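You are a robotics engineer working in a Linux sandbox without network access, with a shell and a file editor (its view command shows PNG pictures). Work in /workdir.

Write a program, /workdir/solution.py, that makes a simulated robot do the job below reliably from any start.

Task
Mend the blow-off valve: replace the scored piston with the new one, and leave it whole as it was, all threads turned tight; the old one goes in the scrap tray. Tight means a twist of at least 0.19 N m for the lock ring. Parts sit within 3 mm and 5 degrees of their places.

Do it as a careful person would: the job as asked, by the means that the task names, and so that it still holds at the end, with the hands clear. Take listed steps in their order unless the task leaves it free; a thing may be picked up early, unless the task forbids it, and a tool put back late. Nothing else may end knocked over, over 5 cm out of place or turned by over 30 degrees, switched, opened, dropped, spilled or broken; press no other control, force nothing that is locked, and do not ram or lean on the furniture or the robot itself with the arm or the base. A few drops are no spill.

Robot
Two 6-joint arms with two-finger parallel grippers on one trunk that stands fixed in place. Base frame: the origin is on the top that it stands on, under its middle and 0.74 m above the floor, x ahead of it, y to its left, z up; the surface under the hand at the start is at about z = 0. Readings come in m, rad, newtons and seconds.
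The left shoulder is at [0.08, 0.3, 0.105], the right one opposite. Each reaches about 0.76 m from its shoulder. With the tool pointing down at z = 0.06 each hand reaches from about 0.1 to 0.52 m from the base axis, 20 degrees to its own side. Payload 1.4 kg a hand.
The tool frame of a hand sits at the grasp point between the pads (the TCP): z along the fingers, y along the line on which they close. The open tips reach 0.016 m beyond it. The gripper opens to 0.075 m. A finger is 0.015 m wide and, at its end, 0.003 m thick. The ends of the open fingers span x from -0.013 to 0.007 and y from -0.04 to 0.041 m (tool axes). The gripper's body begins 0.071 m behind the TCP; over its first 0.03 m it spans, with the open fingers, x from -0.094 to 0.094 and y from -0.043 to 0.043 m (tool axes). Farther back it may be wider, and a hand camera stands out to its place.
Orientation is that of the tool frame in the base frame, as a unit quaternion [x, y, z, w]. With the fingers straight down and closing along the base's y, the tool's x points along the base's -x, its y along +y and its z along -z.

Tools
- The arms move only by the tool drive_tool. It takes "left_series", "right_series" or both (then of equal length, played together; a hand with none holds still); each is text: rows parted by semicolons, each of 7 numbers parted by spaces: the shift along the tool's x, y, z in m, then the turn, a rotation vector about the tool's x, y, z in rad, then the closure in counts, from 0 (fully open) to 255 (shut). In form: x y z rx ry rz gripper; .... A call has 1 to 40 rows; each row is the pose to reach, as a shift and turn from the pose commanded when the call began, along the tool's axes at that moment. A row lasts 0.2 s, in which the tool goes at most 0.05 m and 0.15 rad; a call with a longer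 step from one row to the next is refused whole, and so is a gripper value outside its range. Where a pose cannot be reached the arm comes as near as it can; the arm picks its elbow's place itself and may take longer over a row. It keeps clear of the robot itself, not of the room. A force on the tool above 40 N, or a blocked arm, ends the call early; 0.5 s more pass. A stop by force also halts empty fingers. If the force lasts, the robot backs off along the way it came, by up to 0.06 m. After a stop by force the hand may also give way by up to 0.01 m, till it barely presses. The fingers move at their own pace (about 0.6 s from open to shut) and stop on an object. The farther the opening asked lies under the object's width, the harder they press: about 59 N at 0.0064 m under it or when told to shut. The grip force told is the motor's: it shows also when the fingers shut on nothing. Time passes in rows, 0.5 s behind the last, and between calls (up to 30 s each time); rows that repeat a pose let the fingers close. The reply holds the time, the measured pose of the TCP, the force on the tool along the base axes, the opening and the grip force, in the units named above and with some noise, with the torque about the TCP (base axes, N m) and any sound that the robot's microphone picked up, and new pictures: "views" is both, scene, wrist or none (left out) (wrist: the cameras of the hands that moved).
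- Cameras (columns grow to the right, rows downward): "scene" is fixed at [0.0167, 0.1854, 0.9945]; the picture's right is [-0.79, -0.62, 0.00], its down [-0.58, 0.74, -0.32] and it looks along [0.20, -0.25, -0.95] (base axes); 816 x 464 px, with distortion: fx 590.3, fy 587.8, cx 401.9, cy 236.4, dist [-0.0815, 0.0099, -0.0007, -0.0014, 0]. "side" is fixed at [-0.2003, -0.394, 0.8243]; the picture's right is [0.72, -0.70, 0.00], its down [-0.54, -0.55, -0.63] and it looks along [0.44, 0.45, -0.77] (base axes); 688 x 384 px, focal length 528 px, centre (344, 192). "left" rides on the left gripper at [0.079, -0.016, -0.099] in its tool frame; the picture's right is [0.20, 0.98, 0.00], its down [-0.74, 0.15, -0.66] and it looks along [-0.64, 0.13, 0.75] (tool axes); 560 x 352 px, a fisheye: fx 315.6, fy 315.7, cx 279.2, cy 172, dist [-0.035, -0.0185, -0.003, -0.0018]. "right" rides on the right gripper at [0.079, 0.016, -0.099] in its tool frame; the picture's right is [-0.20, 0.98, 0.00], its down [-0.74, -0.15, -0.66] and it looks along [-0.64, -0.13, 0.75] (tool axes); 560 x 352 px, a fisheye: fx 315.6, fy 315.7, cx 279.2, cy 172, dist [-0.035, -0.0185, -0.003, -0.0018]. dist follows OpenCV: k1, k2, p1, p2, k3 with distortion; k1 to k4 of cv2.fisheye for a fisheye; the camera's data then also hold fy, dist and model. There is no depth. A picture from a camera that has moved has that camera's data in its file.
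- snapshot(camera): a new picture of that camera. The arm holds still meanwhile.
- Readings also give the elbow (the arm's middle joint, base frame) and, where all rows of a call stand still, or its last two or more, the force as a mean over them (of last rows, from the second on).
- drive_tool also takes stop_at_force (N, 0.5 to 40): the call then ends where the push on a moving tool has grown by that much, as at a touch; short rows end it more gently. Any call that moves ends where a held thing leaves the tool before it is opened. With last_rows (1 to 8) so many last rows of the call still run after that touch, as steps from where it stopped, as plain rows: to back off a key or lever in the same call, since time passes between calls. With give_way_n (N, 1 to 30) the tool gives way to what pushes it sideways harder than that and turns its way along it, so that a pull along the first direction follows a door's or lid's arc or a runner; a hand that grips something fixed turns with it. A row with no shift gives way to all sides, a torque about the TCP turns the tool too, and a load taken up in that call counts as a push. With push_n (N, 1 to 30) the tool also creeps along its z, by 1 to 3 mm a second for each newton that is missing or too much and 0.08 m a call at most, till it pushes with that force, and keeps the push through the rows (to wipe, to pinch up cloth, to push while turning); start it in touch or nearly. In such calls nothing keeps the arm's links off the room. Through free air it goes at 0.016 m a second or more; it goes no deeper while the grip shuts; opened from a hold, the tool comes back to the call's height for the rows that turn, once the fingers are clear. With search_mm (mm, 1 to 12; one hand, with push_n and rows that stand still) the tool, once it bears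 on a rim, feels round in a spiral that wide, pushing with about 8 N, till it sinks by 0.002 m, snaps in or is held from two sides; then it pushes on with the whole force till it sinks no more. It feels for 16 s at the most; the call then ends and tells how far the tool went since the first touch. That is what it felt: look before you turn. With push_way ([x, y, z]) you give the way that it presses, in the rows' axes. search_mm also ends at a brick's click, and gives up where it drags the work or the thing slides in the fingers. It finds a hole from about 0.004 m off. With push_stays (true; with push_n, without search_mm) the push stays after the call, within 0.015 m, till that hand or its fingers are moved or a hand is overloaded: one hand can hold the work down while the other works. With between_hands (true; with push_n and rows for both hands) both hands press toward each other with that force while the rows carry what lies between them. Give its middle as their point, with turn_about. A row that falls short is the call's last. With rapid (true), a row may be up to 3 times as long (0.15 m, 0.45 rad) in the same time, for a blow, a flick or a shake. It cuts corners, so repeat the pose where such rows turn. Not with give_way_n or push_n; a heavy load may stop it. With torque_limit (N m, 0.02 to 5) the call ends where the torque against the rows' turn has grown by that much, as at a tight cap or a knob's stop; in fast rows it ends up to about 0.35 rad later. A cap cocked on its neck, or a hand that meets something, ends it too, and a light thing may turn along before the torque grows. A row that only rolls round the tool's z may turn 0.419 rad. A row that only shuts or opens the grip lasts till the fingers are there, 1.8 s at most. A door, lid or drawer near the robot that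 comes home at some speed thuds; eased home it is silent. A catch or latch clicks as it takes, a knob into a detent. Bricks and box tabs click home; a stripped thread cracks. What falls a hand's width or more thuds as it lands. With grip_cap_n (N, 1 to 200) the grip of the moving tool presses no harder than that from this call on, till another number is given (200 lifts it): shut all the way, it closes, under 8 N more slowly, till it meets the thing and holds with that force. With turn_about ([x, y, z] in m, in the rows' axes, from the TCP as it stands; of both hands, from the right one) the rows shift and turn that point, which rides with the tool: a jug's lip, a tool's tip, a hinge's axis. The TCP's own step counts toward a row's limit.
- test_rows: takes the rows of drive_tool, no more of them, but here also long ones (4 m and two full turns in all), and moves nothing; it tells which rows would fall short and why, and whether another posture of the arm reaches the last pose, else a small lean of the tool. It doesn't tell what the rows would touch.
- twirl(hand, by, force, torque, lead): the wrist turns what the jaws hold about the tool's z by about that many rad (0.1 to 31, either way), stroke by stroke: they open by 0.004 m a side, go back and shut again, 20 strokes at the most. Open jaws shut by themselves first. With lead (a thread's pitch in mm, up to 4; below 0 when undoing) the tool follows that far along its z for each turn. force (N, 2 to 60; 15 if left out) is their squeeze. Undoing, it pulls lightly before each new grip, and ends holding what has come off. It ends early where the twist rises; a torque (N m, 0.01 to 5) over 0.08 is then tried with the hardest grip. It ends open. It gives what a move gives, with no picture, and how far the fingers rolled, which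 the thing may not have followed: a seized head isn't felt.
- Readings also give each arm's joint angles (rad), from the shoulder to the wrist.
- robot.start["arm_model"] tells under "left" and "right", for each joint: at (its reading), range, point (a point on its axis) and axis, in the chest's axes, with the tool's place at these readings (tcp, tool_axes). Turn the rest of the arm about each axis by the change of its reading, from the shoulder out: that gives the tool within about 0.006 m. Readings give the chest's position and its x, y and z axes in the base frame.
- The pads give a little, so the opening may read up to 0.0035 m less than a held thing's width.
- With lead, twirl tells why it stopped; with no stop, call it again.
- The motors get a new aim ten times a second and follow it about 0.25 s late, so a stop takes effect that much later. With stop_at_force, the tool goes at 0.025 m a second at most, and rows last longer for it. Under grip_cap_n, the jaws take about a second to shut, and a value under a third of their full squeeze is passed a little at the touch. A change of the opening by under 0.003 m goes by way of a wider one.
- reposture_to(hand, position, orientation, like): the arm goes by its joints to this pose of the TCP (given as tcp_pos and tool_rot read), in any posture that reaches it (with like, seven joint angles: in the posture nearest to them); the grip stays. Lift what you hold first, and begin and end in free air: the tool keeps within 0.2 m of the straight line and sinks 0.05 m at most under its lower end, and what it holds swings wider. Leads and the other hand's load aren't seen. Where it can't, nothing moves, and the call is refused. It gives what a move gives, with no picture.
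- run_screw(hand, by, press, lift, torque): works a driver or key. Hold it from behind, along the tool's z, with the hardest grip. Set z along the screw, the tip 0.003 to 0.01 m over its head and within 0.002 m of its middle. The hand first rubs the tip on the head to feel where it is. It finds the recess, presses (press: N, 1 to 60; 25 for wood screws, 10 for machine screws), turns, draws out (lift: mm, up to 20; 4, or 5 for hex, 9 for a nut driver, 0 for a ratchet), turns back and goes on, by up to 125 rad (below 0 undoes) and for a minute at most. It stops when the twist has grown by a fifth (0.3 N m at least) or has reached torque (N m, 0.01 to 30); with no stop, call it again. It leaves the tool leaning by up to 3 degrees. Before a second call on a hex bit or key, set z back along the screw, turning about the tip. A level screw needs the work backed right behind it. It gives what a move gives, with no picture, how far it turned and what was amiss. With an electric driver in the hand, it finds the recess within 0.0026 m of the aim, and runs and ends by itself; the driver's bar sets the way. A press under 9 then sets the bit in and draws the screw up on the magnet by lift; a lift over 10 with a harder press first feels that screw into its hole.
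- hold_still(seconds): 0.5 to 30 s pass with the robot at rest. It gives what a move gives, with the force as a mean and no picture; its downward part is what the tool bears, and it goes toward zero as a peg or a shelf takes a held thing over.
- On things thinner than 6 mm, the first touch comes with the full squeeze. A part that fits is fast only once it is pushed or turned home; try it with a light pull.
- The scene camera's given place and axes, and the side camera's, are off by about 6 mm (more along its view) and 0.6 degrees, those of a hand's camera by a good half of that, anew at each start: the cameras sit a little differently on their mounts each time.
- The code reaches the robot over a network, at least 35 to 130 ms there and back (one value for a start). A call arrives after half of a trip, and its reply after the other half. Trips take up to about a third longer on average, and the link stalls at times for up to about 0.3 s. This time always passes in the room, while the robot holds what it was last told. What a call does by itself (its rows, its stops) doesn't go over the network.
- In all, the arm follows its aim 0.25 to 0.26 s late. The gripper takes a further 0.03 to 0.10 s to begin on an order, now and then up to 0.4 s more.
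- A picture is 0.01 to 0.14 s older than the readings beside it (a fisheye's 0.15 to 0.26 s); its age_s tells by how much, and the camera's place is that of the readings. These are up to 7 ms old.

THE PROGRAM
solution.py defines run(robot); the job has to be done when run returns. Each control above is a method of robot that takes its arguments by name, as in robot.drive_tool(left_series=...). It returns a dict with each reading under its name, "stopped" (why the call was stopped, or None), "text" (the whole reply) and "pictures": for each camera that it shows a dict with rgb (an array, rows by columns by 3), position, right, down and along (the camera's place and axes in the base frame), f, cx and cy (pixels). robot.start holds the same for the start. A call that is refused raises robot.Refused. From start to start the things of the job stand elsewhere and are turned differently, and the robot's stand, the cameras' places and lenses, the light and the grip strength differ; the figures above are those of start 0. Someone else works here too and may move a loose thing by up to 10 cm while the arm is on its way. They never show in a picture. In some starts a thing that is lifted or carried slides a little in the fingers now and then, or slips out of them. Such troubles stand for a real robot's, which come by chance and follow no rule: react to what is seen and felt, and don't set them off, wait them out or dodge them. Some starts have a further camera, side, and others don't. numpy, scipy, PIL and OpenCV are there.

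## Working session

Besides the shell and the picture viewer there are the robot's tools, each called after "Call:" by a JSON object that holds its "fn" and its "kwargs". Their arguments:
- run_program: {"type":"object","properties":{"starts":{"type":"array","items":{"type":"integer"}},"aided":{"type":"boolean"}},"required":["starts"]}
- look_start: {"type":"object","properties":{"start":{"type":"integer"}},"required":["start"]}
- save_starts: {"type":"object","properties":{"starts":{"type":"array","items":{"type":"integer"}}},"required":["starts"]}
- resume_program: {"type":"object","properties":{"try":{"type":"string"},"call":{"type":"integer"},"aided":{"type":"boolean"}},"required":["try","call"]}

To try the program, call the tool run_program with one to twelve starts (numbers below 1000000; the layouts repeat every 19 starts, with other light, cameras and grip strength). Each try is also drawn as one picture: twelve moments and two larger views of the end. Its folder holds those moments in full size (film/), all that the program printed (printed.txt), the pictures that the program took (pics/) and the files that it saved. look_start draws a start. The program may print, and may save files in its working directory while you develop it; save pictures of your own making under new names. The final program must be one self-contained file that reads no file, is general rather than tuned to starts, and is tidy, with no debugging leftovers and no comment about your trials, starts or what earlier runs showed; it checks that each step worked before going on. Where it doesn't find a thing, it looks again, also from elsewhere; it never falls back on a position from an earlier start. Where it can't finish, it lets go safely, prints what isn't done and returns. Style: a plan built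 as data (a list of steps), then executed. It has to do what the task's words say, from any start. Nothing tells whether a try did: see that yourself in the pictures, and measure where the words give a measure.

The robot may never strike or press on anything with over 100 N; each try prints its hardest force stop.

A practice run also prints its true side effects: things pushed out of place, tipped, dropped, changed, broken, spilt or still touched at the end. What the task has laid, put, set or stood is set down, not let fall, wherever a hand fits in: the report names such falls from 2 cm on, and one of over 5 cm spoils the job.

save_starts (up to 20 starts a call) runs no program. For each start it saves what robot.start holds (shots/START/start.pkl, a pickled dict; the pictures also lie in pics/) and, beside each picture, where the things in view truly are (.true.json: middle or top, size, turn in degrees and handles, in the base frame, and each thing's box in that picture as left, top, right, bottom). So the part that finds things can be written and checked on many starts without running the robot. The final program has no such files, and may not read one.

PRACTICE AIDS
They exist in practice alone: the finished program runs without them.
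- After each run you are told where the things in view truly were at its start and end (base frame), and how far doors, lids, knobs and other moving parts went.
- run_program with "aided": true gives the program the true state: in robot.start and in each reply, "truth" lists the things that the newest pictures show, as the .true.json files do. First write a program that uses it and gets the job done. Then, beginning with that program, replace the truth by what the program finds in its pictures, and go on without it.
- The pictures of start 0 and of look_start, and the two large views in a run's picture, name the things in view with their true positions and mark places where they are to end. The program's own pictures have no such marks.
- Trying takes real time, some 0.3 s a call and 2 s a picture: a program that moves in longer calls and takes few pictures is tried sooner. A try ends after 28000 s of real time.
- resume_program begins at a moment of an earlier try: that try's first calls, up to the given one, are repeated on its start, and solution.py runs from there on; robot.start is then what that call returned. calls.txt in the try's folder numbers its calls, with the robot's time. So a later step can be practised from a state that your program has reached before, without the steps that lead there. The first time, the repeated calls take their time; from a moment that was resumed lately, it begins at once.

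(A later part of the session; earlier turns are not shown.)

```bash
cd /workdir; wc -l src/*.py; grep -n "^==\|TEXT" runs/009_start0/out.txt; sed -n '/^== 0/,/^== 2/p' runs/009_start0/out.txt | cut -c1-200 | head -120
```

```text
  149 src/a_geom.py
  190 src/b_shapes.py
   42 src/c_parts.py
  116 src/c_spot.py
  222 src/d_hand.py
   83 src/dev.py
   70 src/e_room.py
  319 src/f_job.py
 1191 total
2:== 0 survey real 0
17:== 1 unscrew lock ring real 16
117:== 2 lay_aside lock ring real 269
136:== 3 lay_aside dome real 295
181:== 4 lay_aside spring seat real 366
218:== 5 lay_aside spring real 408
258:== 6 scrap scored piston real 466
302:== 7 put_on new piston real 530
371:== 8 put_on spring real 624
453:== 9 put_on spring seat real 739
519:== 10 put_on dome real 818
== 0 survey real 0
#1 7 t2 l [279.6 296.9 129.8] tilt [-1.1 -0.5] roll 1 F [2.0, -0.7, 0.7] Tz 0.04 w 75.0 0.1
-- park
#2 18 t6 l [147.7 522.4 155.3] tilt [-0.1  0.2] roll -0 F [0.7, 0.2, 1.0] Tz -0.01 w 75.0 0.1
#3 7 t8 r [ 281.5 -297.8  138.3] tilt [-2.2  0.2] roll -0 F [1.6, -0.3, 0.9] Tz 0.02 w 75.0 0.0
-- park
#4 17 t12 r [ 146.7 -521.4  154.7] tilt [-0.2 -0.1] roll -0 F [-1.0, 1.3, -0.9] Tz 0.02 w 75.0 0.0
      fit ? 0.86 [-0.7 -2.9 -0.   0.   0.  -0.5] at [ 204.3 -218.9   -0. ]
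      fit scored piston 0.58 [-4.4  1.7 -0.4 -0.5  0.3  0. ] at [608.5   2.8  -0.4]
      colour new piston 0.21 0.00
      fit scored piston 0.81 [ 1.8 -1.3 -0.5 -0.2 -0.1 -0. ] at [296.  114.2  -0.5]
      colour new piston 0.87 0.00
      found new piston [296.  114.2  -0.5]
      truth new piston [289 124  27] y101 t0
kept 5 
== 1 unscrew lock ring real 16
-- park
-- train
#6 27 t20 r [-41.6 -72.5 157.5] tilt [0.3 0.3] roll 0 F [-0.5, -2.2, -0.8] Tz 0.0 w 75.0 0.0
mount True [ 79.2  17.3 -96. ]
      fit valve 0.83 [-14.    5.9  -1.6   0.2   3.2   2.6] at 
#9 13 t24 r [ 26.5 -68.2 140.7] tilt [ 0.2 -0.3] roll 63 F [0.6, 0.4, 0.6] Tz 0.01 w 75.0 0.1
      fit valve 0.80 [ 1.4  0.1 -0.8 -0.  -0.3 -0.4] at 
#11 12 t28 r [-23.6 -44.  153.6] tilt [-0.3  0. ] roll 1 F [0.9, 1.6, -0.1] Tz 0.03 w 75.0 0.1
      fit valve 0.82 [-2.4  0.1  1.7 -0.5  0.6  0.6] at 
#13 15 t32 r [ -3.   -0.7 139.8] tilt [-0.3 -0.3] roll -80 F [0.6, 2.0, 1.2] Tz 0.03 w 75.0 0.0
#14 1 t32 r [ -3.   -0.7 139.8] tilt [-0.3 -0.3] roll -80 F [1.8, 2.0, 0.8] Tz 0.05 w 75.0 0.0
#15 3 t34 r [ -0.6   1.5 131.9] tilt [0.1 0.2] roll -81 F [0.3, 1.4, -0.1] Tz -0.01 w 75.0 0.0
      fit valve 0.81 [ 1.4  0.4 -1.   0.6 -0.  -0.5] at 
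#17 3 t35 r [ -0.    0.9 130.3] tilt [ 0.1 -0.4] roll -80 F [0.8, 2.9, 1.1] Tz -0.04 w 75.0 0.1
      fit valve 0.79 [-0.6 -0.3 -0.  -0.   0.1  0.2] at 
#19 4 t37 r [ 1.1 -1.  96.9] tilt [0.3 0.2] roll -80 F [0.1, 1.5, 0.1] Tz -0.05 w 75.0 0.1
      fit valve 0.80 [-0.2  0.7  0.1  0.2  0.1  0. ] at 
#21 4 t39 r [ 0.8 -0.1 73.4] tilt [0.4 0.6] roll -80 F [-0.2, -0.3, 0.4] Tz -0.04 w 75.0 0.1
#22 3 t40 r [ 0.1 -0.5 68.6] tilt [-0.2 -0.3] roll -80 F [-1.7, -0.6, 0.2] Tz 0.04 w 75.0 0.0
#23 3 t41 r [ 0.7  0.7 70.9] tilt [-0.1 -0. ] roll -80 F [0.5, -0.7, -1.3] Tz -0.01 w 75.0 0.1
      fit valve 0.79 [-1.3  0.4 -0.4  0.   0.1  0. ] at 
#25 3 t43 r [ 0.8 -0.  70.9] tilt [-0.1 -0.1] roll -80 F [1.7, 1.1, 0.8] Tz 0.04 w 75.0 0.0
      fit valve 0.79 [-0.6  0.4  0.2  0.1  0.1  0.1] at 
-- grip lock ring
#27 1 {'grip_cap_n': 25} t45 r [ 0.1 -0.6 70.6] tilt [-0.3 -0.2] roll -80 F [-0.8, -2.7, 0.3] Tz -0.02 w 57.1 21.9
#28 23 t50 r [-0.4  2.  72.8] tilt [-0.4  0.5] roll 79 F [1.8, 2.6, 2.7] Tz -0.05 w 57.1 21.6 part [-0.4  2.  54.2]
#29 6 t52 r [-0.5  0.7 73.5] tilt [-0.5  0.1] roll 79 F [-2.6, -6.2, -7.8] Tz -0.06 w 57.1 21.8 part [-0.5  0.6 54.9]
#30 4 t53 r [-0.   1.8 73. ] tilt [-0.4  0.5] roll 79 F [2.1, 4.4, 2.2] Tz -0.05 w 57.1 22.2 part [ 0.   1.8 54.4]
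-- release
#31 1 t54 r [-1.1 -0.2 71.7] tilt [-0.3  0.2] roll 80 F [0.8, 1.5, 0.5] Tz 0.01 w 75.0 0.2 part [-1.  -0.3 53.1]
#32 24 t60 r [-0.1 -0.4 72.2] tilt [-0.2 -0.3] roll -79 F [1.2, 1.2, 0.2] Tz 0.03 w 75.0 0.2
#33 3 t61 r [-0.2  0.4 72.3] tilt [-0.1 -0.3] roll -80 F [1.1, 2.3, 0.5] Tz 0.02 w 75.0 0.0
      fit valve 0.80 [ 1.  -0.3  0.  -0.  -0.  -0.2] at 
-- grip lock ring
#35 1 {'grip_cap_n': 25} t63 r [-1.3  0.2 72.6] tilt [0.1 0. ] roll -80 F [0.4, 1.7, -0.1] Tz -0.03 w 57.1 21.9
#36 23 t68 r [ 0.5  1.  74.6] tilt [-0.2  0.6] roll 80 F [1.0, 1.6, 2.4] Tz 0.0 w 57.1 22.1 part [-0.5  2.  54.7]
#37 6 t70 r [-0.3  0.1 75.6] tilt [-0.5 -0.2] roll 80 F [-2.3, -4.7, -6.3] Tz -0.01 w 57.1 22.2 part [-1.4  0.8 55.6]
#38 4 t72 r [-0.   1.3 75. ] tilt [-0.3  0.2] roll 80 F [1.0, 3.0, 1.7] Tz -0.05 w 57.1 21.9 part [-1.1  2.2 55. ]
-- release
#39 1 t73 r [ 0.3  0.1 73.2] tilt [-0.1 -0.1] roll 80 F [0.9, 0.6, 0.2] Tz -0.04 w 75.0 0.0 part [-0.7  0.9 53.3]
#40 24 t78 r [-0.5  0.5 73.7] tilt [0.1 0.3] roll -80 F [0.6, 2.1, -0.4] Tz 0.03 w 75.0 0.1
#41 3 t79 r [-0.1  0.2 73.7] tilt [0.1 0.1] roll -80 F [-1.3, 0.5, 0.2] Tz 0.04 w 75.0 0.0
      fit valve 0.79 [ 0.2 -0.3 -0.1 -0.1  0.1 -0. ] at 
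-- grip lock ring
#43 1 {'grip_cap_n': 25} t82 r [-0.3 -0.3 73.7] tilt [0.1 0.1] roll -80 F [0.1, 0.4, 0.5] Tz 0.02 w 57.1 21.5
#44 23 t87 r [-0.   1.9 76. ] tilt [-0.5  0.6] roll 79 F [-0.4, 2.7, 3.2] Tz -0.01 w 57.1 22.3 part [-0.3  2.2 55.6]
#45 6 t88 r [-0.8  0.8 76.7] tilt [-0.8 -0.1] roll 80 F [-0.9, -2.4, -6.7] Tz -0.03 w 57.1 22.3 part [-1.1  0.9 56.3]
#46 4 t90 r [-0.2  1.9 76.1] tilt [-0.6  0.3] roll 80 F [3.4, 6.6, 4.5] Tz -0.05 w 57.1 22.4 part [-0.5  2.1 55.8]
-- release
#47 1 t91 r [-0.7 -0.6 74.8] tilt [-0.5  0.4] roll 80 F [0.2, 2.0, 1.1] Tz -0.03 w 75.0 0.2 part [-1.  -0.4 54.4]
#48 24 t96 r [ 2.1  0.6 73.6] tilt [ 0.6 -0.6] roll -79 F [0.6, 1.2, 0.1] Tz -0.01 w 75.0 0.0
#49 3 t98 r [-0.7 -0.6 73.2] tilt [-0.2 -0.2] roll -80 F [1.0, 1.5, 0.1] Tz 0.03 w 75.0 0.1
      fit valve 0.79 [-0.   0.1 -0.1 -0.  -0.  -0.1] at 
-- grip lock ring
#51 1 {'grip_cap_n': 25} t100 r [-0.6 -0.3 73.5] tilt [-0.1  0.2] roll -81 F [1.4, 1.8, 0.7] Tz -0.02 w 56.8 20.8
#52 23 t105 r [-0.9  2.  75.5] tilt [-0.3  0.9] roll 79 F [0.5, 0.4, 1.1] Tz -0.09 w 56.8 21.1 part [-1.4  2.6 56. ]
#53 7 t107 r [-1.4  0.9 76.4] tilt [-0.6  0.4] roll 79 F [-1.7, -6.1, -5.5] Tz -0.08 w 56.8 21.5 part [-2.   1.4 57. ]
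#54 5 t109 r [-0.8  2.  75.6] tilt [-0.4  0.6] roll 79 F [0.5, 3.1, 1.3] Tz -0.01 w 56.8 21.6 part [-1.3  2.6 56.2]
-- release
#55 1 t110 r [-1.3 -0.4 73.8] tilt [-0.3  0.4] roll 79 F [0.0, 1.4, 0.3] Tz -0.03 w 75.0 0.0 part [-1.8  0.1 54.3]
#56 24 t115 r [ 0.2  1.  75.1] tilt [ 0.2 -0.1] roll -80 F [4.8, 6.5, 1.8] Tz 0.11 w 75.0 0.0
#57 3 t117 r [-0.4  0.  73.7] tilt [ 0.  -0.2] roll -80 F [1.3, 2.9, 0.2] Tz 0.0 w 75.0 0.1
      fit valve 0.78 [ 0.3 -0.  -0.   0.   0.1  0.1] at 
-- grip lock ring
#59 1 {'grip_cap_n': 25} t119 r [-0.7 -0.4 73.8] tilt [ 0.3 -0.1] roll -81 F [-1.8, -1.5, 0.5] Tz -0.03 w 56.6 21.3
#60 23 t124 r [-1.2  2.2 76.4] tilt [-0.4  0.7] roll 79 F [1.8, 2.3, 1.8] Tz -0.06 w 56.6 21.3 part [-1.6  2.7 57.3]
#61 7 t126 r [-1.2  0.8 77.4] tilt [-1.  -0.3] roll 79 F [-2.0, -3.7, -5.7] Tz -0.06 w 56.6 21.3 part [-1.8  0.9 58.3]
#62 5 t128 r [-1.3  2.1 76.9] tilt [-0.6  0.5] roll 79 F [2.3, 4.3, 1.0] Tz -0.01 w 56.6 22.0 part [-1.8  2.5 57.8]
-- release
#63 1 t129 r [-0.5  0.3 76.2] tilt [-0.1  0.3] roll 80 F [0.6, 1.5, 1.6] Tz 0.0 w 74.5 0.1 part [-0.8  0.6 57. ]
#64 24 t134 r [ 0.6 -1.  75.1] tilt [-0.  -0.4] roll -79 F [1.6, 1.9, 1.2] Tz 0.02 w 74.5 0.1
#65 3 t135 r [-0.5 -0.1 74.5] tilt [ 0.3 -0.1] roll -81 F [2.0, 1.4, 0.5] Tz 0.04 w 74.5 0.0
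      fit valve 0.78 [-1.   0.6  0.2  0.1 -0.1  0.1] at 
-- grip lock ring
#67 1 {'grip_cap_n': 25} t137 r [ 0.6 -0.7 74.4] tilt [ 0.1 -0.2] roll -81 F [-0.5, 0.2, 0.1] Tz -0.01 w 56.3 22.9
#68 23 t143 r [-0.9  2.6 76.6] tilt [-0.2  0.6] roll 79 F [1.6, 3.3, 5.1] Tz -0.02 w 56.3 22.4 part [-0.3  2.3 57.5]
#69 7 t145 r [-0.8  1.2 77.4] tilt [-0.4  0.1] roll 79 F [-2.1, -3.1, -4.4] Tz -0.11 w 56.3 22.5 part [-0.3  0.7 58.3]
#70 5 t146 r [-0.5  2.2 76.8] tilt [-0.2  0.6] roll 79 F [1.8, 4.7, 2.2] Tz -0.12 w 56.3 22.9 part [ 0.1  1.9 57.7]
-- release
#71 1 t147 r [ 0.1  2.  76.8] tilt [-0.2  0.6] roll 79 F [1.0, 2.8, 0.9] Tz -0.06 w 75.0 0.1 part [ 0.7  1.6 57.7]
#72 24 t153 r [ 0.8 -1.9 74.7] tilt [ 0.3 -0.6] roll -79 F [1.6, 2.1, 0.2] Tz 0.01 w 75.0 0.1
#73 3 t154 r [ 0.6 -1.3 74.8] tilt [ 0.2 -0.3] roll -80 F [1.0, 1.9, 1.1] Tz 0.06 w 75.0 0.0
#74 3 t155 r [-0.   0.3 75.3] tilt [0.1 0.1] roll -80 F [1.2, 1.7, 0.2] Tz 0.02 w 75.0 0.1
      fit valve 0.79 [ 0.3 -0.  -0.   0.   0.1 -0. ] at 
-- grip lock ring
#76 1 {'grip_cap_n': 25} t157 r [-1.1 -0.  75.8] tilt [0.1 0.1] roll -81 F [1.0, 2.0, 1.2] Tz -0.01 w 56.6 21.4
#77 23 t163 r [ 0.1  0.9 78.9] tilt [-0.1  0.6] roll 79 F [1.8, 1.5, 2.6] Tz -0.03 w 56.6 22.0 part [-0.7  1.8 59.1]
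#78 7 t165 r [-0.3  0.5 89. ] tilt [-0.2  0.1] roll 79 F [0.3, 0.1, -1.4] Tz 0.0 w 56.6 21.7 part [-1.1  1.2 69.2]
-- lift_off lock ring
#79 3 t166 r [ 0.7 -0.1 86.1] tilt [-0.2  0.2] roll 80 F [0.6, 2.7, 0.5] Tz -0.06 w 56.6 21.7 part [-0.1  0.6 66.3]
#80 5 t167 r [-0.1 -0.4 97.2] tilt [-0.   0.3] roll 80 F [-0.1, 0.7, -1.4] Tz 0.0 w 56.6 21.9 part [-0.9  0.4 77.4]
#81 5 t169 r [  0.4  -1.4 112.3] tilt [ 0.1 -0.1] roll 80 F [-0.4, -0.7, -1.1] Tz 0.01 w 56.6 21.2 part [-0.4 -0.8 92.5]
#82 5 t171 r [  1.   -0.3 131.2] tilt [0.1 0.1] roll 80 F [-0.6, -0.7, -0.9] Tz 0.03 w 56.6 22.0 part [  0.2   0.4 111.4]
#83 5 t172 r [  1.1  -0.8 145.4] tilt [0.2 0.2] roll 80 F [-0.6, -0.9, -1.0] Tz 0.0 w 56.6 21.7 part [  0.4  -0.  125.6]
#84 5 t174 r [  1.4  -0.5 160. ] tilt [-0.  -0.3] roll 80 F [0.0, -2.1, -2.5] Tz -0.03 w 56.6 22.2 part [  0.6   0.1 140.2]
      truth lock ring [215 -20 148] y-50 t1
      fit lock ring 0.72 [-0.  -0.2  0.3  0.4 -0.7 -0. ] at [-1.  -0.2 20.1]
      fit valve 0.78 [ 3.2  0.4  0.4  0.1 -0.7  0.5] at 
kept 85 
== 2 lay_aside lock ring real 269
```

```bash
cd /workdir && sed -n '/^== 7/,$p' runs/009_start0/out.txt | cut -c1-210 | grep -v "^  File\|^    [a-z~]" | head -230
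```

```text
== 7 put_on new piston real 530
-- pick_up new piston
-- park
#184 24 t328 r [ -73.8 -493.3  153.8] tilt [0.1 0.1] roll 0 F [1.1, 1.4, 0.0] Tz -0.03 w 33.3 0.0
-- train
#185 40 t337 l [-33.9  72.6 154.2] tilt [ 0. -0.] roll -0 F [1.0, 0.3, -0.6] Tz 0.0 w 75.0 0.1
#186 2 t338 l [-33.9  72.6 154.2] tilt [ 0. -0.] roll -0 F [-0.5, 0.9, -1.0] Tz -0.03 w 75.0 0.2
mount True [ 77.2 -12.8 -95.3]
      fit valve 0.81 [-1.1 -6.4  3.3 -1.2 -2.9 -3.4] at 
#189 13 t342 l [ 31.1  66.5 140.5] tilt [-0.1  0.1] roll -62 F [0.5, -2.3, 1.2] Tz 0.01 w 75.0 0.0
      fit valve 0.81 [ 2.9  1.8  0.4  0.2 -0.1  0.2] at 
#191 12 t345 l [-21.   45.5 155. ] tilt [ 0.1 -0.2] roll -0 F [1.7, -1.3, 1.0] Tz -0.03 w 75.0 0.1
      fit valve 0.80 [-1.9 -1.8  0.4 -0.4 -0.1 -0.1] at 
#193 15 t349 l [ 59.1 155.1 110. ] tilt [-0.2  0.2] roll 0 F [0.6, -1.8, 0.4] Tz 0.03 w 75.0 0.0
#194 1 t351 l [ 59.1 155.1 109.9] tilt [-0.1  0.3] roll 0 F [0.1, -0.2, 1.1] Tz -0.02 w 33.0 0.0
      fit scored piston 0.74 [ 2.6 -1.6 -1.4 -0.2 -0.7 -0. ] at [292.  117.6  -1.4]
      colour new piston 0.93 0.00
      found new piston [292.  117.6  -1.4]
      truth new piston [289 124  27] y101 t0
#196 5 t352 l [ 71.7 147.   83.8] tilt [ 0.5 -0.1] roll 0 F [-0.6, 1.0, 0.6] Tz 0.01 w 33.0 0.1
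      fit scored piston 0.74 [ 2.7 -1.4 -2.   0.2 -0.9  0. ] at [292.5 117.6  -2. ]
      colour new piston 0.94 0.00
      found new piston [292.5 117.6  -2. ]
      truth new piston [289 124  27] y101 t0
#198 5 t354 l [ 73.2 146.3  60.4] tilt [ 0.1 -0.2] roll 0 F [-0.3, -0.2, 0.9] Tz -0.03 w 33.0 0.0
      fit scored piston 0.74 [ 2.8 -1.5 -2.3 -0.1 -0.7 -0. ] at [292.7 117.1  -2.3]
      colour new piston 0.94 0.00
      found new piston [292.7 117.1  -2.3]
      truth new piston [289 124  27] y101 t0
#200 4 t356 l [ 74.2 145.2  46.3] tilt [-0.1  0. ] roll -0 F [0.3, 0.2, 1.6] Tz 0.0 w 33.0 0.0
#201 3 t357 l [ 72.1 147.3  43.7] tilt [-0.4  0.2] roll -0 F [0.6, -1.3, 0.7] Tz 0.0 w 33.0 0.0
#202 3 t358 l [ 72.2 147.5  44.1] tilt [-0.4  0.2] roll -0 F [0.3, -0.4, -1.3] Tz 0.04 w 33.0 0.0
      fit scored piston 0.79 [ 3.2 -2.1 -1.7 -0.  -0.9  0. ] at [292.4 117.3  -1.7]
      colour new piston 0.86 0.00
      found new piston [292.4 117.3  -1.7]
      truth new piston [289 124  27] y101 t0
-- grip new piston
#204 1 {'grip_cap_n': 25} t361 l [ 71.8 146.6  46.5] tilt [-0.2  0.1] roll -0 F [-2.8, 1.7, -0.1] Tz -0.02 w 11.2 27.5
      truth new piston [289 124  27] y101 t1
      fit scored piston 0.81 [ 0.2  0.1 -0.2 -0.1 -0.8 -0. ] at [-0.7  0.1 48. ]
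#206 4 t362 l [ 71.9 147.5  63.4] tilt [-0.5  0.2] roll -0 F [0.1, 0.0, -1.8] Tz -0.03 w 10.9 27.0 part [ 72.1 147.3  15.4]
-- insert new piston
#207 18 t367 l [  1.2   0.1 132.4] tilt [0.1 0.2] roll 0 F [1.1, -1.1, 0.4] Tz 0.0 w 10.9 27.2 part [ 1.6 -0.3 84.5]
      truth new piston [214 -20 111] y76 t0
      fit scored piston 0.82 [ 0.1 -0.1  0.1 -0.2 -0.7  0. ] at [-0.8 -0.1 48.3]
      fit valve 0.75 [ 2.   0.4  1.  -0.1 -0.1 -0.3] at 
#209 3 t368 l [ -0.5  -0.3 114. ] tilt [-0.6  1.1] roll 0 F [-0.5, -0.5, -0.5] Tz -0.01 w 10.9 27.3 part [-0.7 -0.1 65.7]
#210 3 t369 l [  0.    0.3 112. ] tilt [-0.6  1. ] roll -0 F [0.8, -1.7, -0.4] Tz 0.05 w 10.9 27.0 part [-0.3  0.3 63.7]
#211 3 t370 l [ -0.9   0.1 113.6] tilt [-0.6  1. ] roll -0 F [-2.7, 6.6, -6.2] Tz -0.04 w 10.9 26.9 part [-1.1  0.1 65.3]
      truth new piston [215 -20  93] y75 t1
      fit scored piston 0.80 [ 0.4 -0.2 -0.6  0.2 -0.8 -0. ] at [-0.5 -0.2 47.6]
      fit valve 0.74 [-0.5  0.3  0.1 -0.  -0.3  0.4] at 
#213 3 t372 l [  1.6  -0.7 109.3] tilt [-0.5  0.6] roll -1 F [0.8, -2.1, -0.1] Tz -0.02 w 10.9 27.4 part [ 1.2 -0.7 61.7]
#214 3 t373 l [  0.5   0.3 106.3] tilt [-0.2  1. ] roll 0 F [1.2, -1.8, 0.0] Tz -0.05 w 10.9 27.0 part [ 0.4  0.6 58.7]
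#215 3 t375 l [  0.8  -0.1 108. ] tilt [-0.2  0.9] roll 0 F [1.1, -0.3, -3.4] Tz 0.03 w 10.9 27.5 part [ 0.7  0.1 60.4]
      truth new piston [215 -20  87] y76 t1
      fit scored piston 0.78 [ 0.4 -0.1 -0.7 -0.1 -1.1 -0. ] at [-0.5 -0.1 47.5]
      fit valve 0.74 [ 0.2  0.2  0.6  0.2  0.1 -0.1] at 
-- touch_down
   # 217 drive_tool STOP stopped in row 2 (left hand): the force on the tool changed 
#217 18 {'stop_at_force': 4} t376 l [  0.7  -0.5 106.7] tilt [-0.1  0.5] roll 0 F [-0.2, -0.1, 0.4] Tz -0.01 w 10.9 26.8 part [ 0.8 -0.6 59.3]
      truth new piston [215 -20  87] y76 t1
      fit scored piston 0.78 [ 0.3 -0.1 -0.7  0.  -1.1 -0. ] at [-0.6 -0.1 47.5]
      fit valve 0.75 [ 0.  -0.2 -0.3 -0.   0.1  0.1] at 
-- release
#219 1 t377 l [  0.2   0.  106.5] tilt [-0.   0.7] roll 0 F [0.6, -2.3, 0.8] Tz -0.01 w 33.0 0.0 part [ 0.3  0.  59.1]
#220 3 t379 l [ -0.    0.9 112. ] tilt [-0.1  0.7] roll 0 F [-0.7, 1.7, -0.6] Tz -0.02 w 33.0 0.0
      fit valve 0.78 [ 0.  -0.1 -0.9 -0.1  0.1 -0.2] at 
kept 221 
== 8 put_on spring real 624
-- pick_up spring
-- park
#222 40 t388 l [ 42.7 503.5 155.9] tilt [0.2 0. ] roll 0 F [0.6, -1.2, 3.9] Tz 0.09 w 33.0 0.1
#223 12 t391 l [-70.8 551.7 155.5] tilt [ 0.1 -0.5] roll 0 F [2.2, 2.0, 1.4] Tz -0.02 w 33.0 0.1
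#224 20 t396 r [  84.  -212.2  108.7] tilt [0.  0.1] roll -37 F [-0.2, -1.0, 0.9] Tz 0.04 w 33.3 0.1
#225 1 t397 r [  83.6 -212.2  108.5] tilt [0.  0.1] roll -37 F [1.5, 0.9, 0.3] Tz 0.02 w 46.2 0.1
      fit spring 0.83 [-0.9 -0.  -2.8 -1.1  0.6  0. ] at [ 320.2 -249.9   -2.8]
      colour spring 0.98 0.00
      found spring [ 320.2 -249.9   -2.8]
      truth piston spring [ 322 -238   16] y-173 t0
#227 7 t399 r [  99.7 -220.6   58.9] tilt [0.  0.1] roll -35 F [1.0, 0.7, 0.4] Tz -0.02 w 46.2 0.1
      fit spring 0.81 [-0.9  0.  -3.3 -1.1  0.5  0. ] at [ 320.7 -250.5   -3.3]
      colour spring 0.98 0.00
      found spring [ 320.7 -250.5   -3.3]
      truth piston spring [ 322 -238   16] y-173 t0
#229 4 t401 r [ 102.2 -221.4   38.2] tilt [-0.1 -0.1] roll -34 F [0.6, 0.5, -0.4] Tz -0.04 w 46.2 0.1
      fit spring 0.83 [-0.7  0.1 -3.4 -1.   0.3  0. ] at [ 321.3 -250.5   -3.4]
      colour spring 0.99 0.00
      found spring [ 321.3 -250.5   -3.4]
      truth piston spring [ 322 -238   16] y-173 t0
#231 4 t402 r [ 100.8 -221.3   24.2] tilt [ 0. -0.] roll -34 F [0.0, 0.7, 1.6] Tz 0.02 w 46.2 0.1
      fit spring 0.83 [-0.6  0.  -3.3 -1.1  0.3  0. ] at [ 321.  -249.7   -3.3]
      colour spring 0.99 0.00
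      found spring [ 321.  -249.7   -3.3]
      truth piston spring [ 322 -238   16] y-173 t0
-- grip spring
#233 1 {'grip_cap_n': 10} t405 r [ 100.8 -221.6   23.1] tilt [ 0.2 -0.1] roll -34 F [0.8, -0.1, 0.6] Tz 0.02 w 24.1 11.4
      truth piston spring [ 321 -239   16] y-173 t1
      fit spring 0.86 [-0.2 -0.1 -0.2  0.2 -0.1 -0. ] at [-0.2 -0.1 26.2]
#235 4 t406 r [ 100.7 -221.8   39.7] tilt [-0.2 -0.1] roll -34 F [0.3, -0.5, -1.3] Tz 0.02 w 24.1 10.8 part [ 100.7 -222.1   13.5]
-- insert spring
#236 27 t412 r [ -1.1  -1.1 130.7] tilt [0.4 0.4] roll -1 F [0.9, 0.5, -0.2] Tz 0.0 w 24.1 11.1 part [ -0.8  -0.8 104.5]
      truth piston spring [213 -22 121] y-90 t1
      fit spring 0.85 [-0.1  0.1 -0.  -0.1  0.3  0. ] at [-0.1  0.1 26.4]
      fit valve 0.77 [ 0.5  0.8 -0.5  0.2 -0.3 -0. ] at 
#238 3 t414 r [ -0.3   0.3 115.9] tilt [0.1 0.5] roll -0 F [1.5, -0.1, 0.2] Tz -0.01 w 24.1 11.2 part [-0.3  0.7 89.5]
#239 3 t415 r [  0.1  -0.8 114.4] tilt [0.  0.3] roll 0 F [-0.2, 0.1, -0.1] Tz -0.04 w 24.1 11.1 part [ 0.  -0.6 88. ]
#240 3 t416 r [ -0.2  -0.8 113.1] tilt [0.1 0.3] roll 0 F [0.9, 1.3, 1.0] Tz 0.04 w 24.1 11.3 part [-0.2 -0.5 86.7]
      truth piston spring [214 -21 103] y-90 t1
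      fit spring 0.82 [ 0.  -0.  -0.1  0.1  0.4 -0. ] at [ 0.  -0.  26.3]
      fit valve 0.77 [-0.2  0.1  0.1  0.1  0.3  0.2] at 
#242 3 t418 r [ -0.2  -0.1 114.8] tilt [0.5 0.5] roll 0 F [0.2, 0.2, -1.1] Tz -0.01 w 24.1 11.2 part [ 0.   0.  88.5]
      truth piston spring [215 -20 104] y-90 t1
      fit spring 0.83 [-0.2 -0.   0.1  0.   0.4  0. ] at [-0.2 -0.  26.5]
      fit valve 0.78 [-0.2 -0.   0.4  0.   0.  -0. ] at 
#244 3 t420 r [ 1.1  2.2 92.5] tilt [0.9 1. ] roll 0 F [0.5, 0.0, 0.6] Tz 0.02 w 24.1 11.0 part [ 1.6  2.8 66. ]
#245 3 t421 r [-0.7 -1.4 88.8] tilt [0.3 0.3] roll 0 F [0.2, 1.2, 0.9] Tz -0.02 w 24.1 10.9 part [-0.5 -1.1 62.3]
#246 3 t422 r [-0.7 -1.2 89. ] tilt [0.1 0.4] roll -0 F [-0.5, 0.4, 0.3] Tz 0.0 w 24.1 11.1 part [-0.6 -0.9 62.5]
      truth piston spring [213 -21  79] y-90 t0
      fit spring 0.83 [-0.2 -0.2 -0.   0.2  0.2  0. ] at [-0.2 -0.2 26.4]
      fit valve 0.77 [ 0.8 -0.3 -0.1  0.1  0.  -0. ] at 
#248 3 t424 r [-1.2 -0.4 89. ] tilt [0.2 0.4] roll -0 F [-1.0, -2.2, -1.9] Tz -0.02 w 24.1 10.8 part [-0.9 -0.2 62.6]
#249 3 t425 r [ 0.2 -0.8 89.2] tilt [-0.   0.5] roll -0 F [-0.7, -0.8, -0.8] Tz -0.01 w 24.1 11.5 part [ 0.4 -0.6 62.8]
#250 3 t426 r [ 1.2  0.  90.2] tilt [0.  0.6] roll 0 F [-1.6, -1.4, -0.4] Tz -0.01 w 24.1 11.2 part [ 1.4  0.4 63.8]
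      truth piston spring [216 -20  80] y-90 t1
      fit spring 0.82 [-0.1 -0.2 -0.   0.2  0.3  0. ] at [-0.1 -0.2 26.4]
      fit valve 0.78 [ 0.1 -0.  -0.1 -0.1  0.1 -0.1] at 
#252 3 t428 r [ 0.8  0.2 90.2] tilt [0.1 0.9] roll 0 F [-0.4, 0.3, 0.8] Tz 0.01 w 24.1 11.0 part [ 1.1  0.6 63.8]
#253 3 t429 r [-0.3  0.  89.9] tilt [0.1 0.7] roll 0 F [-0.6, -0.8, 0.7] Tz 0.02 w 24.1 11.3 part [-0.1  0.4 63.6]
      truth piston spring [216 -21  80] y-90 t0
      fit spring 0.84 [-0.1 -0.1 -0.1  0.2  0.3  0. ] at [-0.1 -0.1 26.4]
      fit valve 0.78 [-0.9  0.6 -0.2  0.  -0.1  0.1] at 
#255 3 t430 r [ 0.5 -0.4 89.8] tilt [-0.   0.7] roll 0 F [0.2, -0.1, 0.1] Tz 0.01 w 24.1 11.0 part [ 0.7 -0.1 63.4]
#256 3 t432 r [-1.2 -1.3 88. ] tilt [0.  0.2] roll -0 F [-2.2, -4.2, -1.4] Tz 0.01 w 24.1 11.2 part [-1.  -1.2 61.6]
#257 3 t433 r [-0.8 -0.7 88.4] tilt [-0.1  0.5] roll 0 F [-0.7, -0.1, -1.4] Tz -0.03 w 24.1 10.8 part [-0.7 -0.5 62. ]
      truth piston spring [214 -21  78] y-90 t0
      fit spring 0.84 [-0.2 -0.2  0.   0.3  0.3  0. ] at [-0.2 -0.2 26.5]
      fit valve 0.78 [-0.  -0.1  0.   0.1  0.1  0.3] at 
-- touch_down
   # 259 drive_tool STOP stopped in row 4 (right hand): the force on the tool changed
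#259 9 {'stop_at_force': 4} t435 r [-0.8  0.6 85.7] tilt [0.1 0.6] roll -0 F [-0.4, -0.9, -0.8] Tz 0.0 w 24.1 11.0 part [-0.5  1.  59.2]
   # 260 drive_tool STOP stopped in row 2 (right hand): the force on the tool changed
#260 8 {'stop_at_force': 4} t436 r [ 0.   0.2 85.9] tilt [0.1 0.6] roll -0 F [-0.2, -0.4, -0.5] Tz -0.03 w 24.1 11.4 part [ 0.3  0.6 59.4]
      truth piston spring [215 -20  75] y-90 t0
      fit spring 0.84 [-0.4 -0.2  0.1  0.3  0.1  0. ] at [-0.3 -0.2 26.5]
      fit valve 0.78 [ 0.5 -0.1  0.3  0.   0.  -0.2] at 
-- release
#262 1 t437 r [-1.   0.7 85.5] tilt [0.2 0.6] roll -0 F [0.4, -0.7, 0.6] Tz 0.04 w 46.2 0.0 part [-0.6  1.2 59. ]
#263 5 t439 r [ -1.1   0.5 115.2] tilt [-0.1  0.3] roll -0 F [1.1, -0.7, -0.2] Tz 0.0 w 46.2 0.0
      fit valve 0.78 [-0.9 -0.1 -0.  -0.2 -0.   0.1] at 
kept 264 
== 9 put_on spring seat real 739
-- pick_up spring seat
#265 14 t442 r [-111.9   60.1  116.9] tilt [0.2 0.6] roll -0 F [-0.4, 0.2, 0.5] Tz -0.01 w 46.2 0.0
#266 1 t444 r [-112.2   59.9  114.8] tilt [0.2 0.4] roll -0 F [1.0, 1.0, 1.1] Tz 0.02 w 49.0 0.0
      fit spring seat 0.86 [-1.  -2.8  2.3  0.5  0.1  0. ] at [110.5  49.6   2.3]
      colour spring seat 0.95 0.00
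      found spring seat [110.5  49.6   2.3]
      truth spring seat [104  55   8] y-67 t0
#268 8 t446 r [-110.2   78.8   51.5] tilt [0.3 0.2] roll -0 F [-0.2, -0.2, 1.3] Tz -0.02 w 49.0 0.1
#269 3 t448 r [-109.9   79.3   45.9] tilt [0.1 0. ] roll 0 F [-1.2, -1.0, 1.1] Tz -0.08 w 49.0 0.0
      fit spring seat 0.84 [-1.4 -3.3  2.8  0.8  0.2  0. ] at [110.5  50.2   2.8]
      colour spring seat 0.97 0.00
      found spring seat [110.5  50.2   2.8]
      truth spring seat [104  55   8] y-67 t0
#271 3 t449 r [-110.1   78.5   34.6] tilt [-0.2 -0.1] roll 0 F [-0.5, 0.6, 1.1] Tz -0.04 w 49.0 0.0
#272 3 t450 r [-108.9   79.4   31.8] tilt [-0.2 -0.3] roll 0 F [-0.6, -3.1, -0.2] Tz -0.06 w 49.0 0.1
#273 3 t451 r [-108.7   79.7   32.3] tilt [ 0.  -0.2] roll 0 F [0.5, 0.8, -0.2] Tz -0.01 w 49.0 0.1
      fit spring seat 0.80 [-1.3 -3.7  3.2  1.   0.2  0. ] at [109.9  50.    3.2]
      colour spring seat 0.98 0.00
      found spring seat [109.9  50.    3.2]
      truth spring seat [104  55   8] y-67 t0
#275 3 t453 r [-109.4   79.3   25.7] tilt [0.1 0. ] roll 0 F [0.9, 1.4, 1.8] Tz 0.0 w 49.0 0.1
#276 3 t454 r [-109.6   79.4   23.7] tilt [0.  0.1] roll -0 F [0.5, -0.2, 1.0] Tz 0.03 w 49.0 0.0
      fit spring seat 0.75 [-1.4 -3.9  3.2  1.1  0.5  0. ] at [109.3  50.4   3.2]
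      colour spring seat 0.98 0.00
      found spring seat [109.3  50.4   3.2]
      truth spring seat [104  55   8] y-67 t0
-- grip spring seat
#278 1 {'grip_cap_n': 10} t456 r [-109.7   78.7   21.4] tilt [0.  0.1] roll -0 F [-0.2, -1.7, -0.8] Tz 0.04 w 26.9 11.0
      truth spring seat [104  55   8] y-67 t0
      fit spring seat 0.86 [ 0.1 -0.1  0.  -0.1 -1.1  0. ] at [-0.6 -0.1 18.3]
#280 4 t458 r [-109.7   77.7   36.6] tilt [-0.1 -0.4] roll -0 F [-0.1, 0.3, -0.4] Tz 0.03 w 26.9 11.3 part [-109.6   78.1   18.3]
-- insert spring seat
#281 17 t462 r [ -1.4  -0.3 128.4] tilt [-0.2  0. ] roll -0 F [0.9, 0.0, 0.9] Tz 0.04 w 26.9 10.8 part [ -1.1   0.1 110.1]
      truth spring seat [212 -19 118] y-89 t1
      fit spring seat 0.86 [ 0.2 -0.  -0.  -0.  -1.1  0. ] at [-0.5 -0.  18.2]
      fit valve 0.78 [ 1.4 -1.   0.1  0.  -0.1 -0.2] at 
#283 3 t464 r [ -0.    1.3 109.7] tilt [-0.6 -0.9] roll -0 F [-0.3, 0.0, 0.6] Tz 0.0 w 26.9 10.9 part [-0.   1.4 91.5]
#284 3 t465 r [ -0.5  -1.3 106.6] tilt [-0.7 -1.2] roll -0 F [1.8, 2.5, 0.6] Tz -0.03 w 26.9 10.9 part [-0.5 -1.2 88.4]
#285 3 t466 r [ -0.4  -0.3 109.3] tilt [-0.4 -0.9] roll 0 F [0.7, -0.7, -1.4] Tz 0.03 w 26.9 10.8 part [-0.3 -0.2 91.1]
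      truth spring seat [216 -21  99] y-89 t1
      fit spring seat 0.80 [ 1.   0.2 -0.7 -0.1 -0.5 -0. ] at [ 0.3  0.2 17.6]
      fit valve 0.77 [-0.6  0.7 -0.6  0.1 -0.3 -0.2] at 
#287 3 t468 r [  1.9   0.8 109.9] tilt [-0.2 -0.5] roll 0 F [2.7, 2.5, 1.1] Tz 0.01 w 26.9 10.7 part [ 1.6  0.5 92.3]
#288 3 t469 r [  1.    0.2 110.3] tilt [-0.2 -0.5] roll 0 F [1.8, 2.9, 0.4] Tz 0.03 w 26.9 10.8 part [ 0.6 -0.1 92.7]
#289 3 t470 r [  0.1  -0.2 109.9] tilt [-0.1 -0.4] roll 0 F [1.0, 0.5, 0.5] Tz 0.02 w 26.9 11.2 part [-0.2 -0.5 92.4]
      truth spring seat [215 -21  99] y-89 t0
      fit spring seat 0.79 [ 1.2  0.3 -0.9 -0.1 -0.3  0. ] at [ 0.5  0.3 17.4]
      fit valve 0.77 [-0.   0.3  0.4 -0.1  0.   0.2] at 
#291 3 t472 r [ -0.   -0.6 109.5] tilt [-0.  -0.3] roll -0 F [0.0, 0.4, -0.6] Tz -0.02 w 26.9 10.4 part [-0.5 -1.  92.1]
#292 3 t473 r [  0.2  -0.2 109.8] tilt [-0.1 -0.2] roll 0 F [-0.6, -1.5, -0.8] Tz -0.01 w 26.9 10.4 part [-0.3 -0.6 92.4]
#293 3 t474 r [  0.6   0.2 109.8] tilt [0. 0.] roll 0 F [-0.3, 0.1, 0.0] Tz 0.03 w 26.9 10.5 part [ 0.1 -0.1 92.4]
      truth spring seat [216 -20  99] y-89 t0
      fit spring seat 0.83 [ 0.5  0.  -0.2 -0.1 -0.9  0. ] at [-0.2  0.  18. ]
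      fit valve 0.77 [-0.4 -0.1  0.1  0.1  0.2  0.2] at 
-- touch_down
   # 295 drive_tool STOP stopped in row 2 (right hand): the force on the tool changed
#295 9 {'stop_at_force': 4} t476 r [  1.4   0.1 108.7] tilt [ 0.2 -0.1] roll -0 F [-1.1, -1.7, -1.5] Tz -0.02 w 26.9 11.0 part [ 1.6  0.3 90.7]
      truth spring seat [216 -19  98] y-89 t1
      fit spring seat 0.81 [ 0.4  0.1 -0.1 -0.  -0.9 -0. ] at [-0.3  0.1 18.1]
      fit valve 0.75 [ 0.6 -0.8 -0.4 -0.1 -0.  -0.2] at 
-- release
#297 1 t477 r [  0.7   1.5 109.4] tilt [0.3 0.3] roll 0 F [-0.4, -2.0, -0.4] Tz -0.01 w 49.8 0.1 part [ 0.9  1.9 91.3]
#298 4 t478 r [  1.    2.2 129.3] tilt [0.4 0.4] roll -0 F [-0.3, -2.1, -1.6] Tz 0.03 w 49.8 0.1
      fit valve 0.76 [-0.8  0.1  1.2 -0.1  0.1  0. ] at 
kept 299 
== 10 put_on dome real 818
-- pick_up dome
#300 16 t483 r [  91.4 -119.3  111.7] tilt [-0.1 -0.4] roll 36 F [1.4, 1.8, 0.6] Tz -0.03 w 49.8 0.2
#301 1 t484 r [  91.4 -119.3  111.7] tilt [-0.1 -0.4] roll 36 F [-0.4, 0.5, 0.1] Tz -0.04 w 58.8 0.1
      fit dome 0.29 [ 8.5  9.9 -2.7  0.5  0.2 -0. ] at [ 309.  -147.8   -2.7]
      colour dome 0.35 0.18
      fit dome 0.69 [ 3.2  4.6 -3.4 -0.2 -0.1  0. ] at [ 320.  -132.4   -3.4]
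      colour dome 0.60 0.00
      found dome [ 320.  -132.4   -3.4]
      truth valve dome [ 317 -120   31] y-167 t0
#303 5 t486 r [ 101.2 -104.8   91.9] tilt [0.2 0.3] roll 35 F [-1.3, -0.7, -0.5] Tz 0.02 w 58.8 0.0
#304 3 t487 r [ 101.2 -103.3   89.3] tilt [-0.1 -0. ] roll 35 F [-1.5, -1.2, -0.9] Tz -0.02 w 58.8 0.1
      fit dome 0.69 [ 2.9  4.4 -3.4 -0.2 -0.1  0. ] at [ 319.4 -130.4   -3.4]
```

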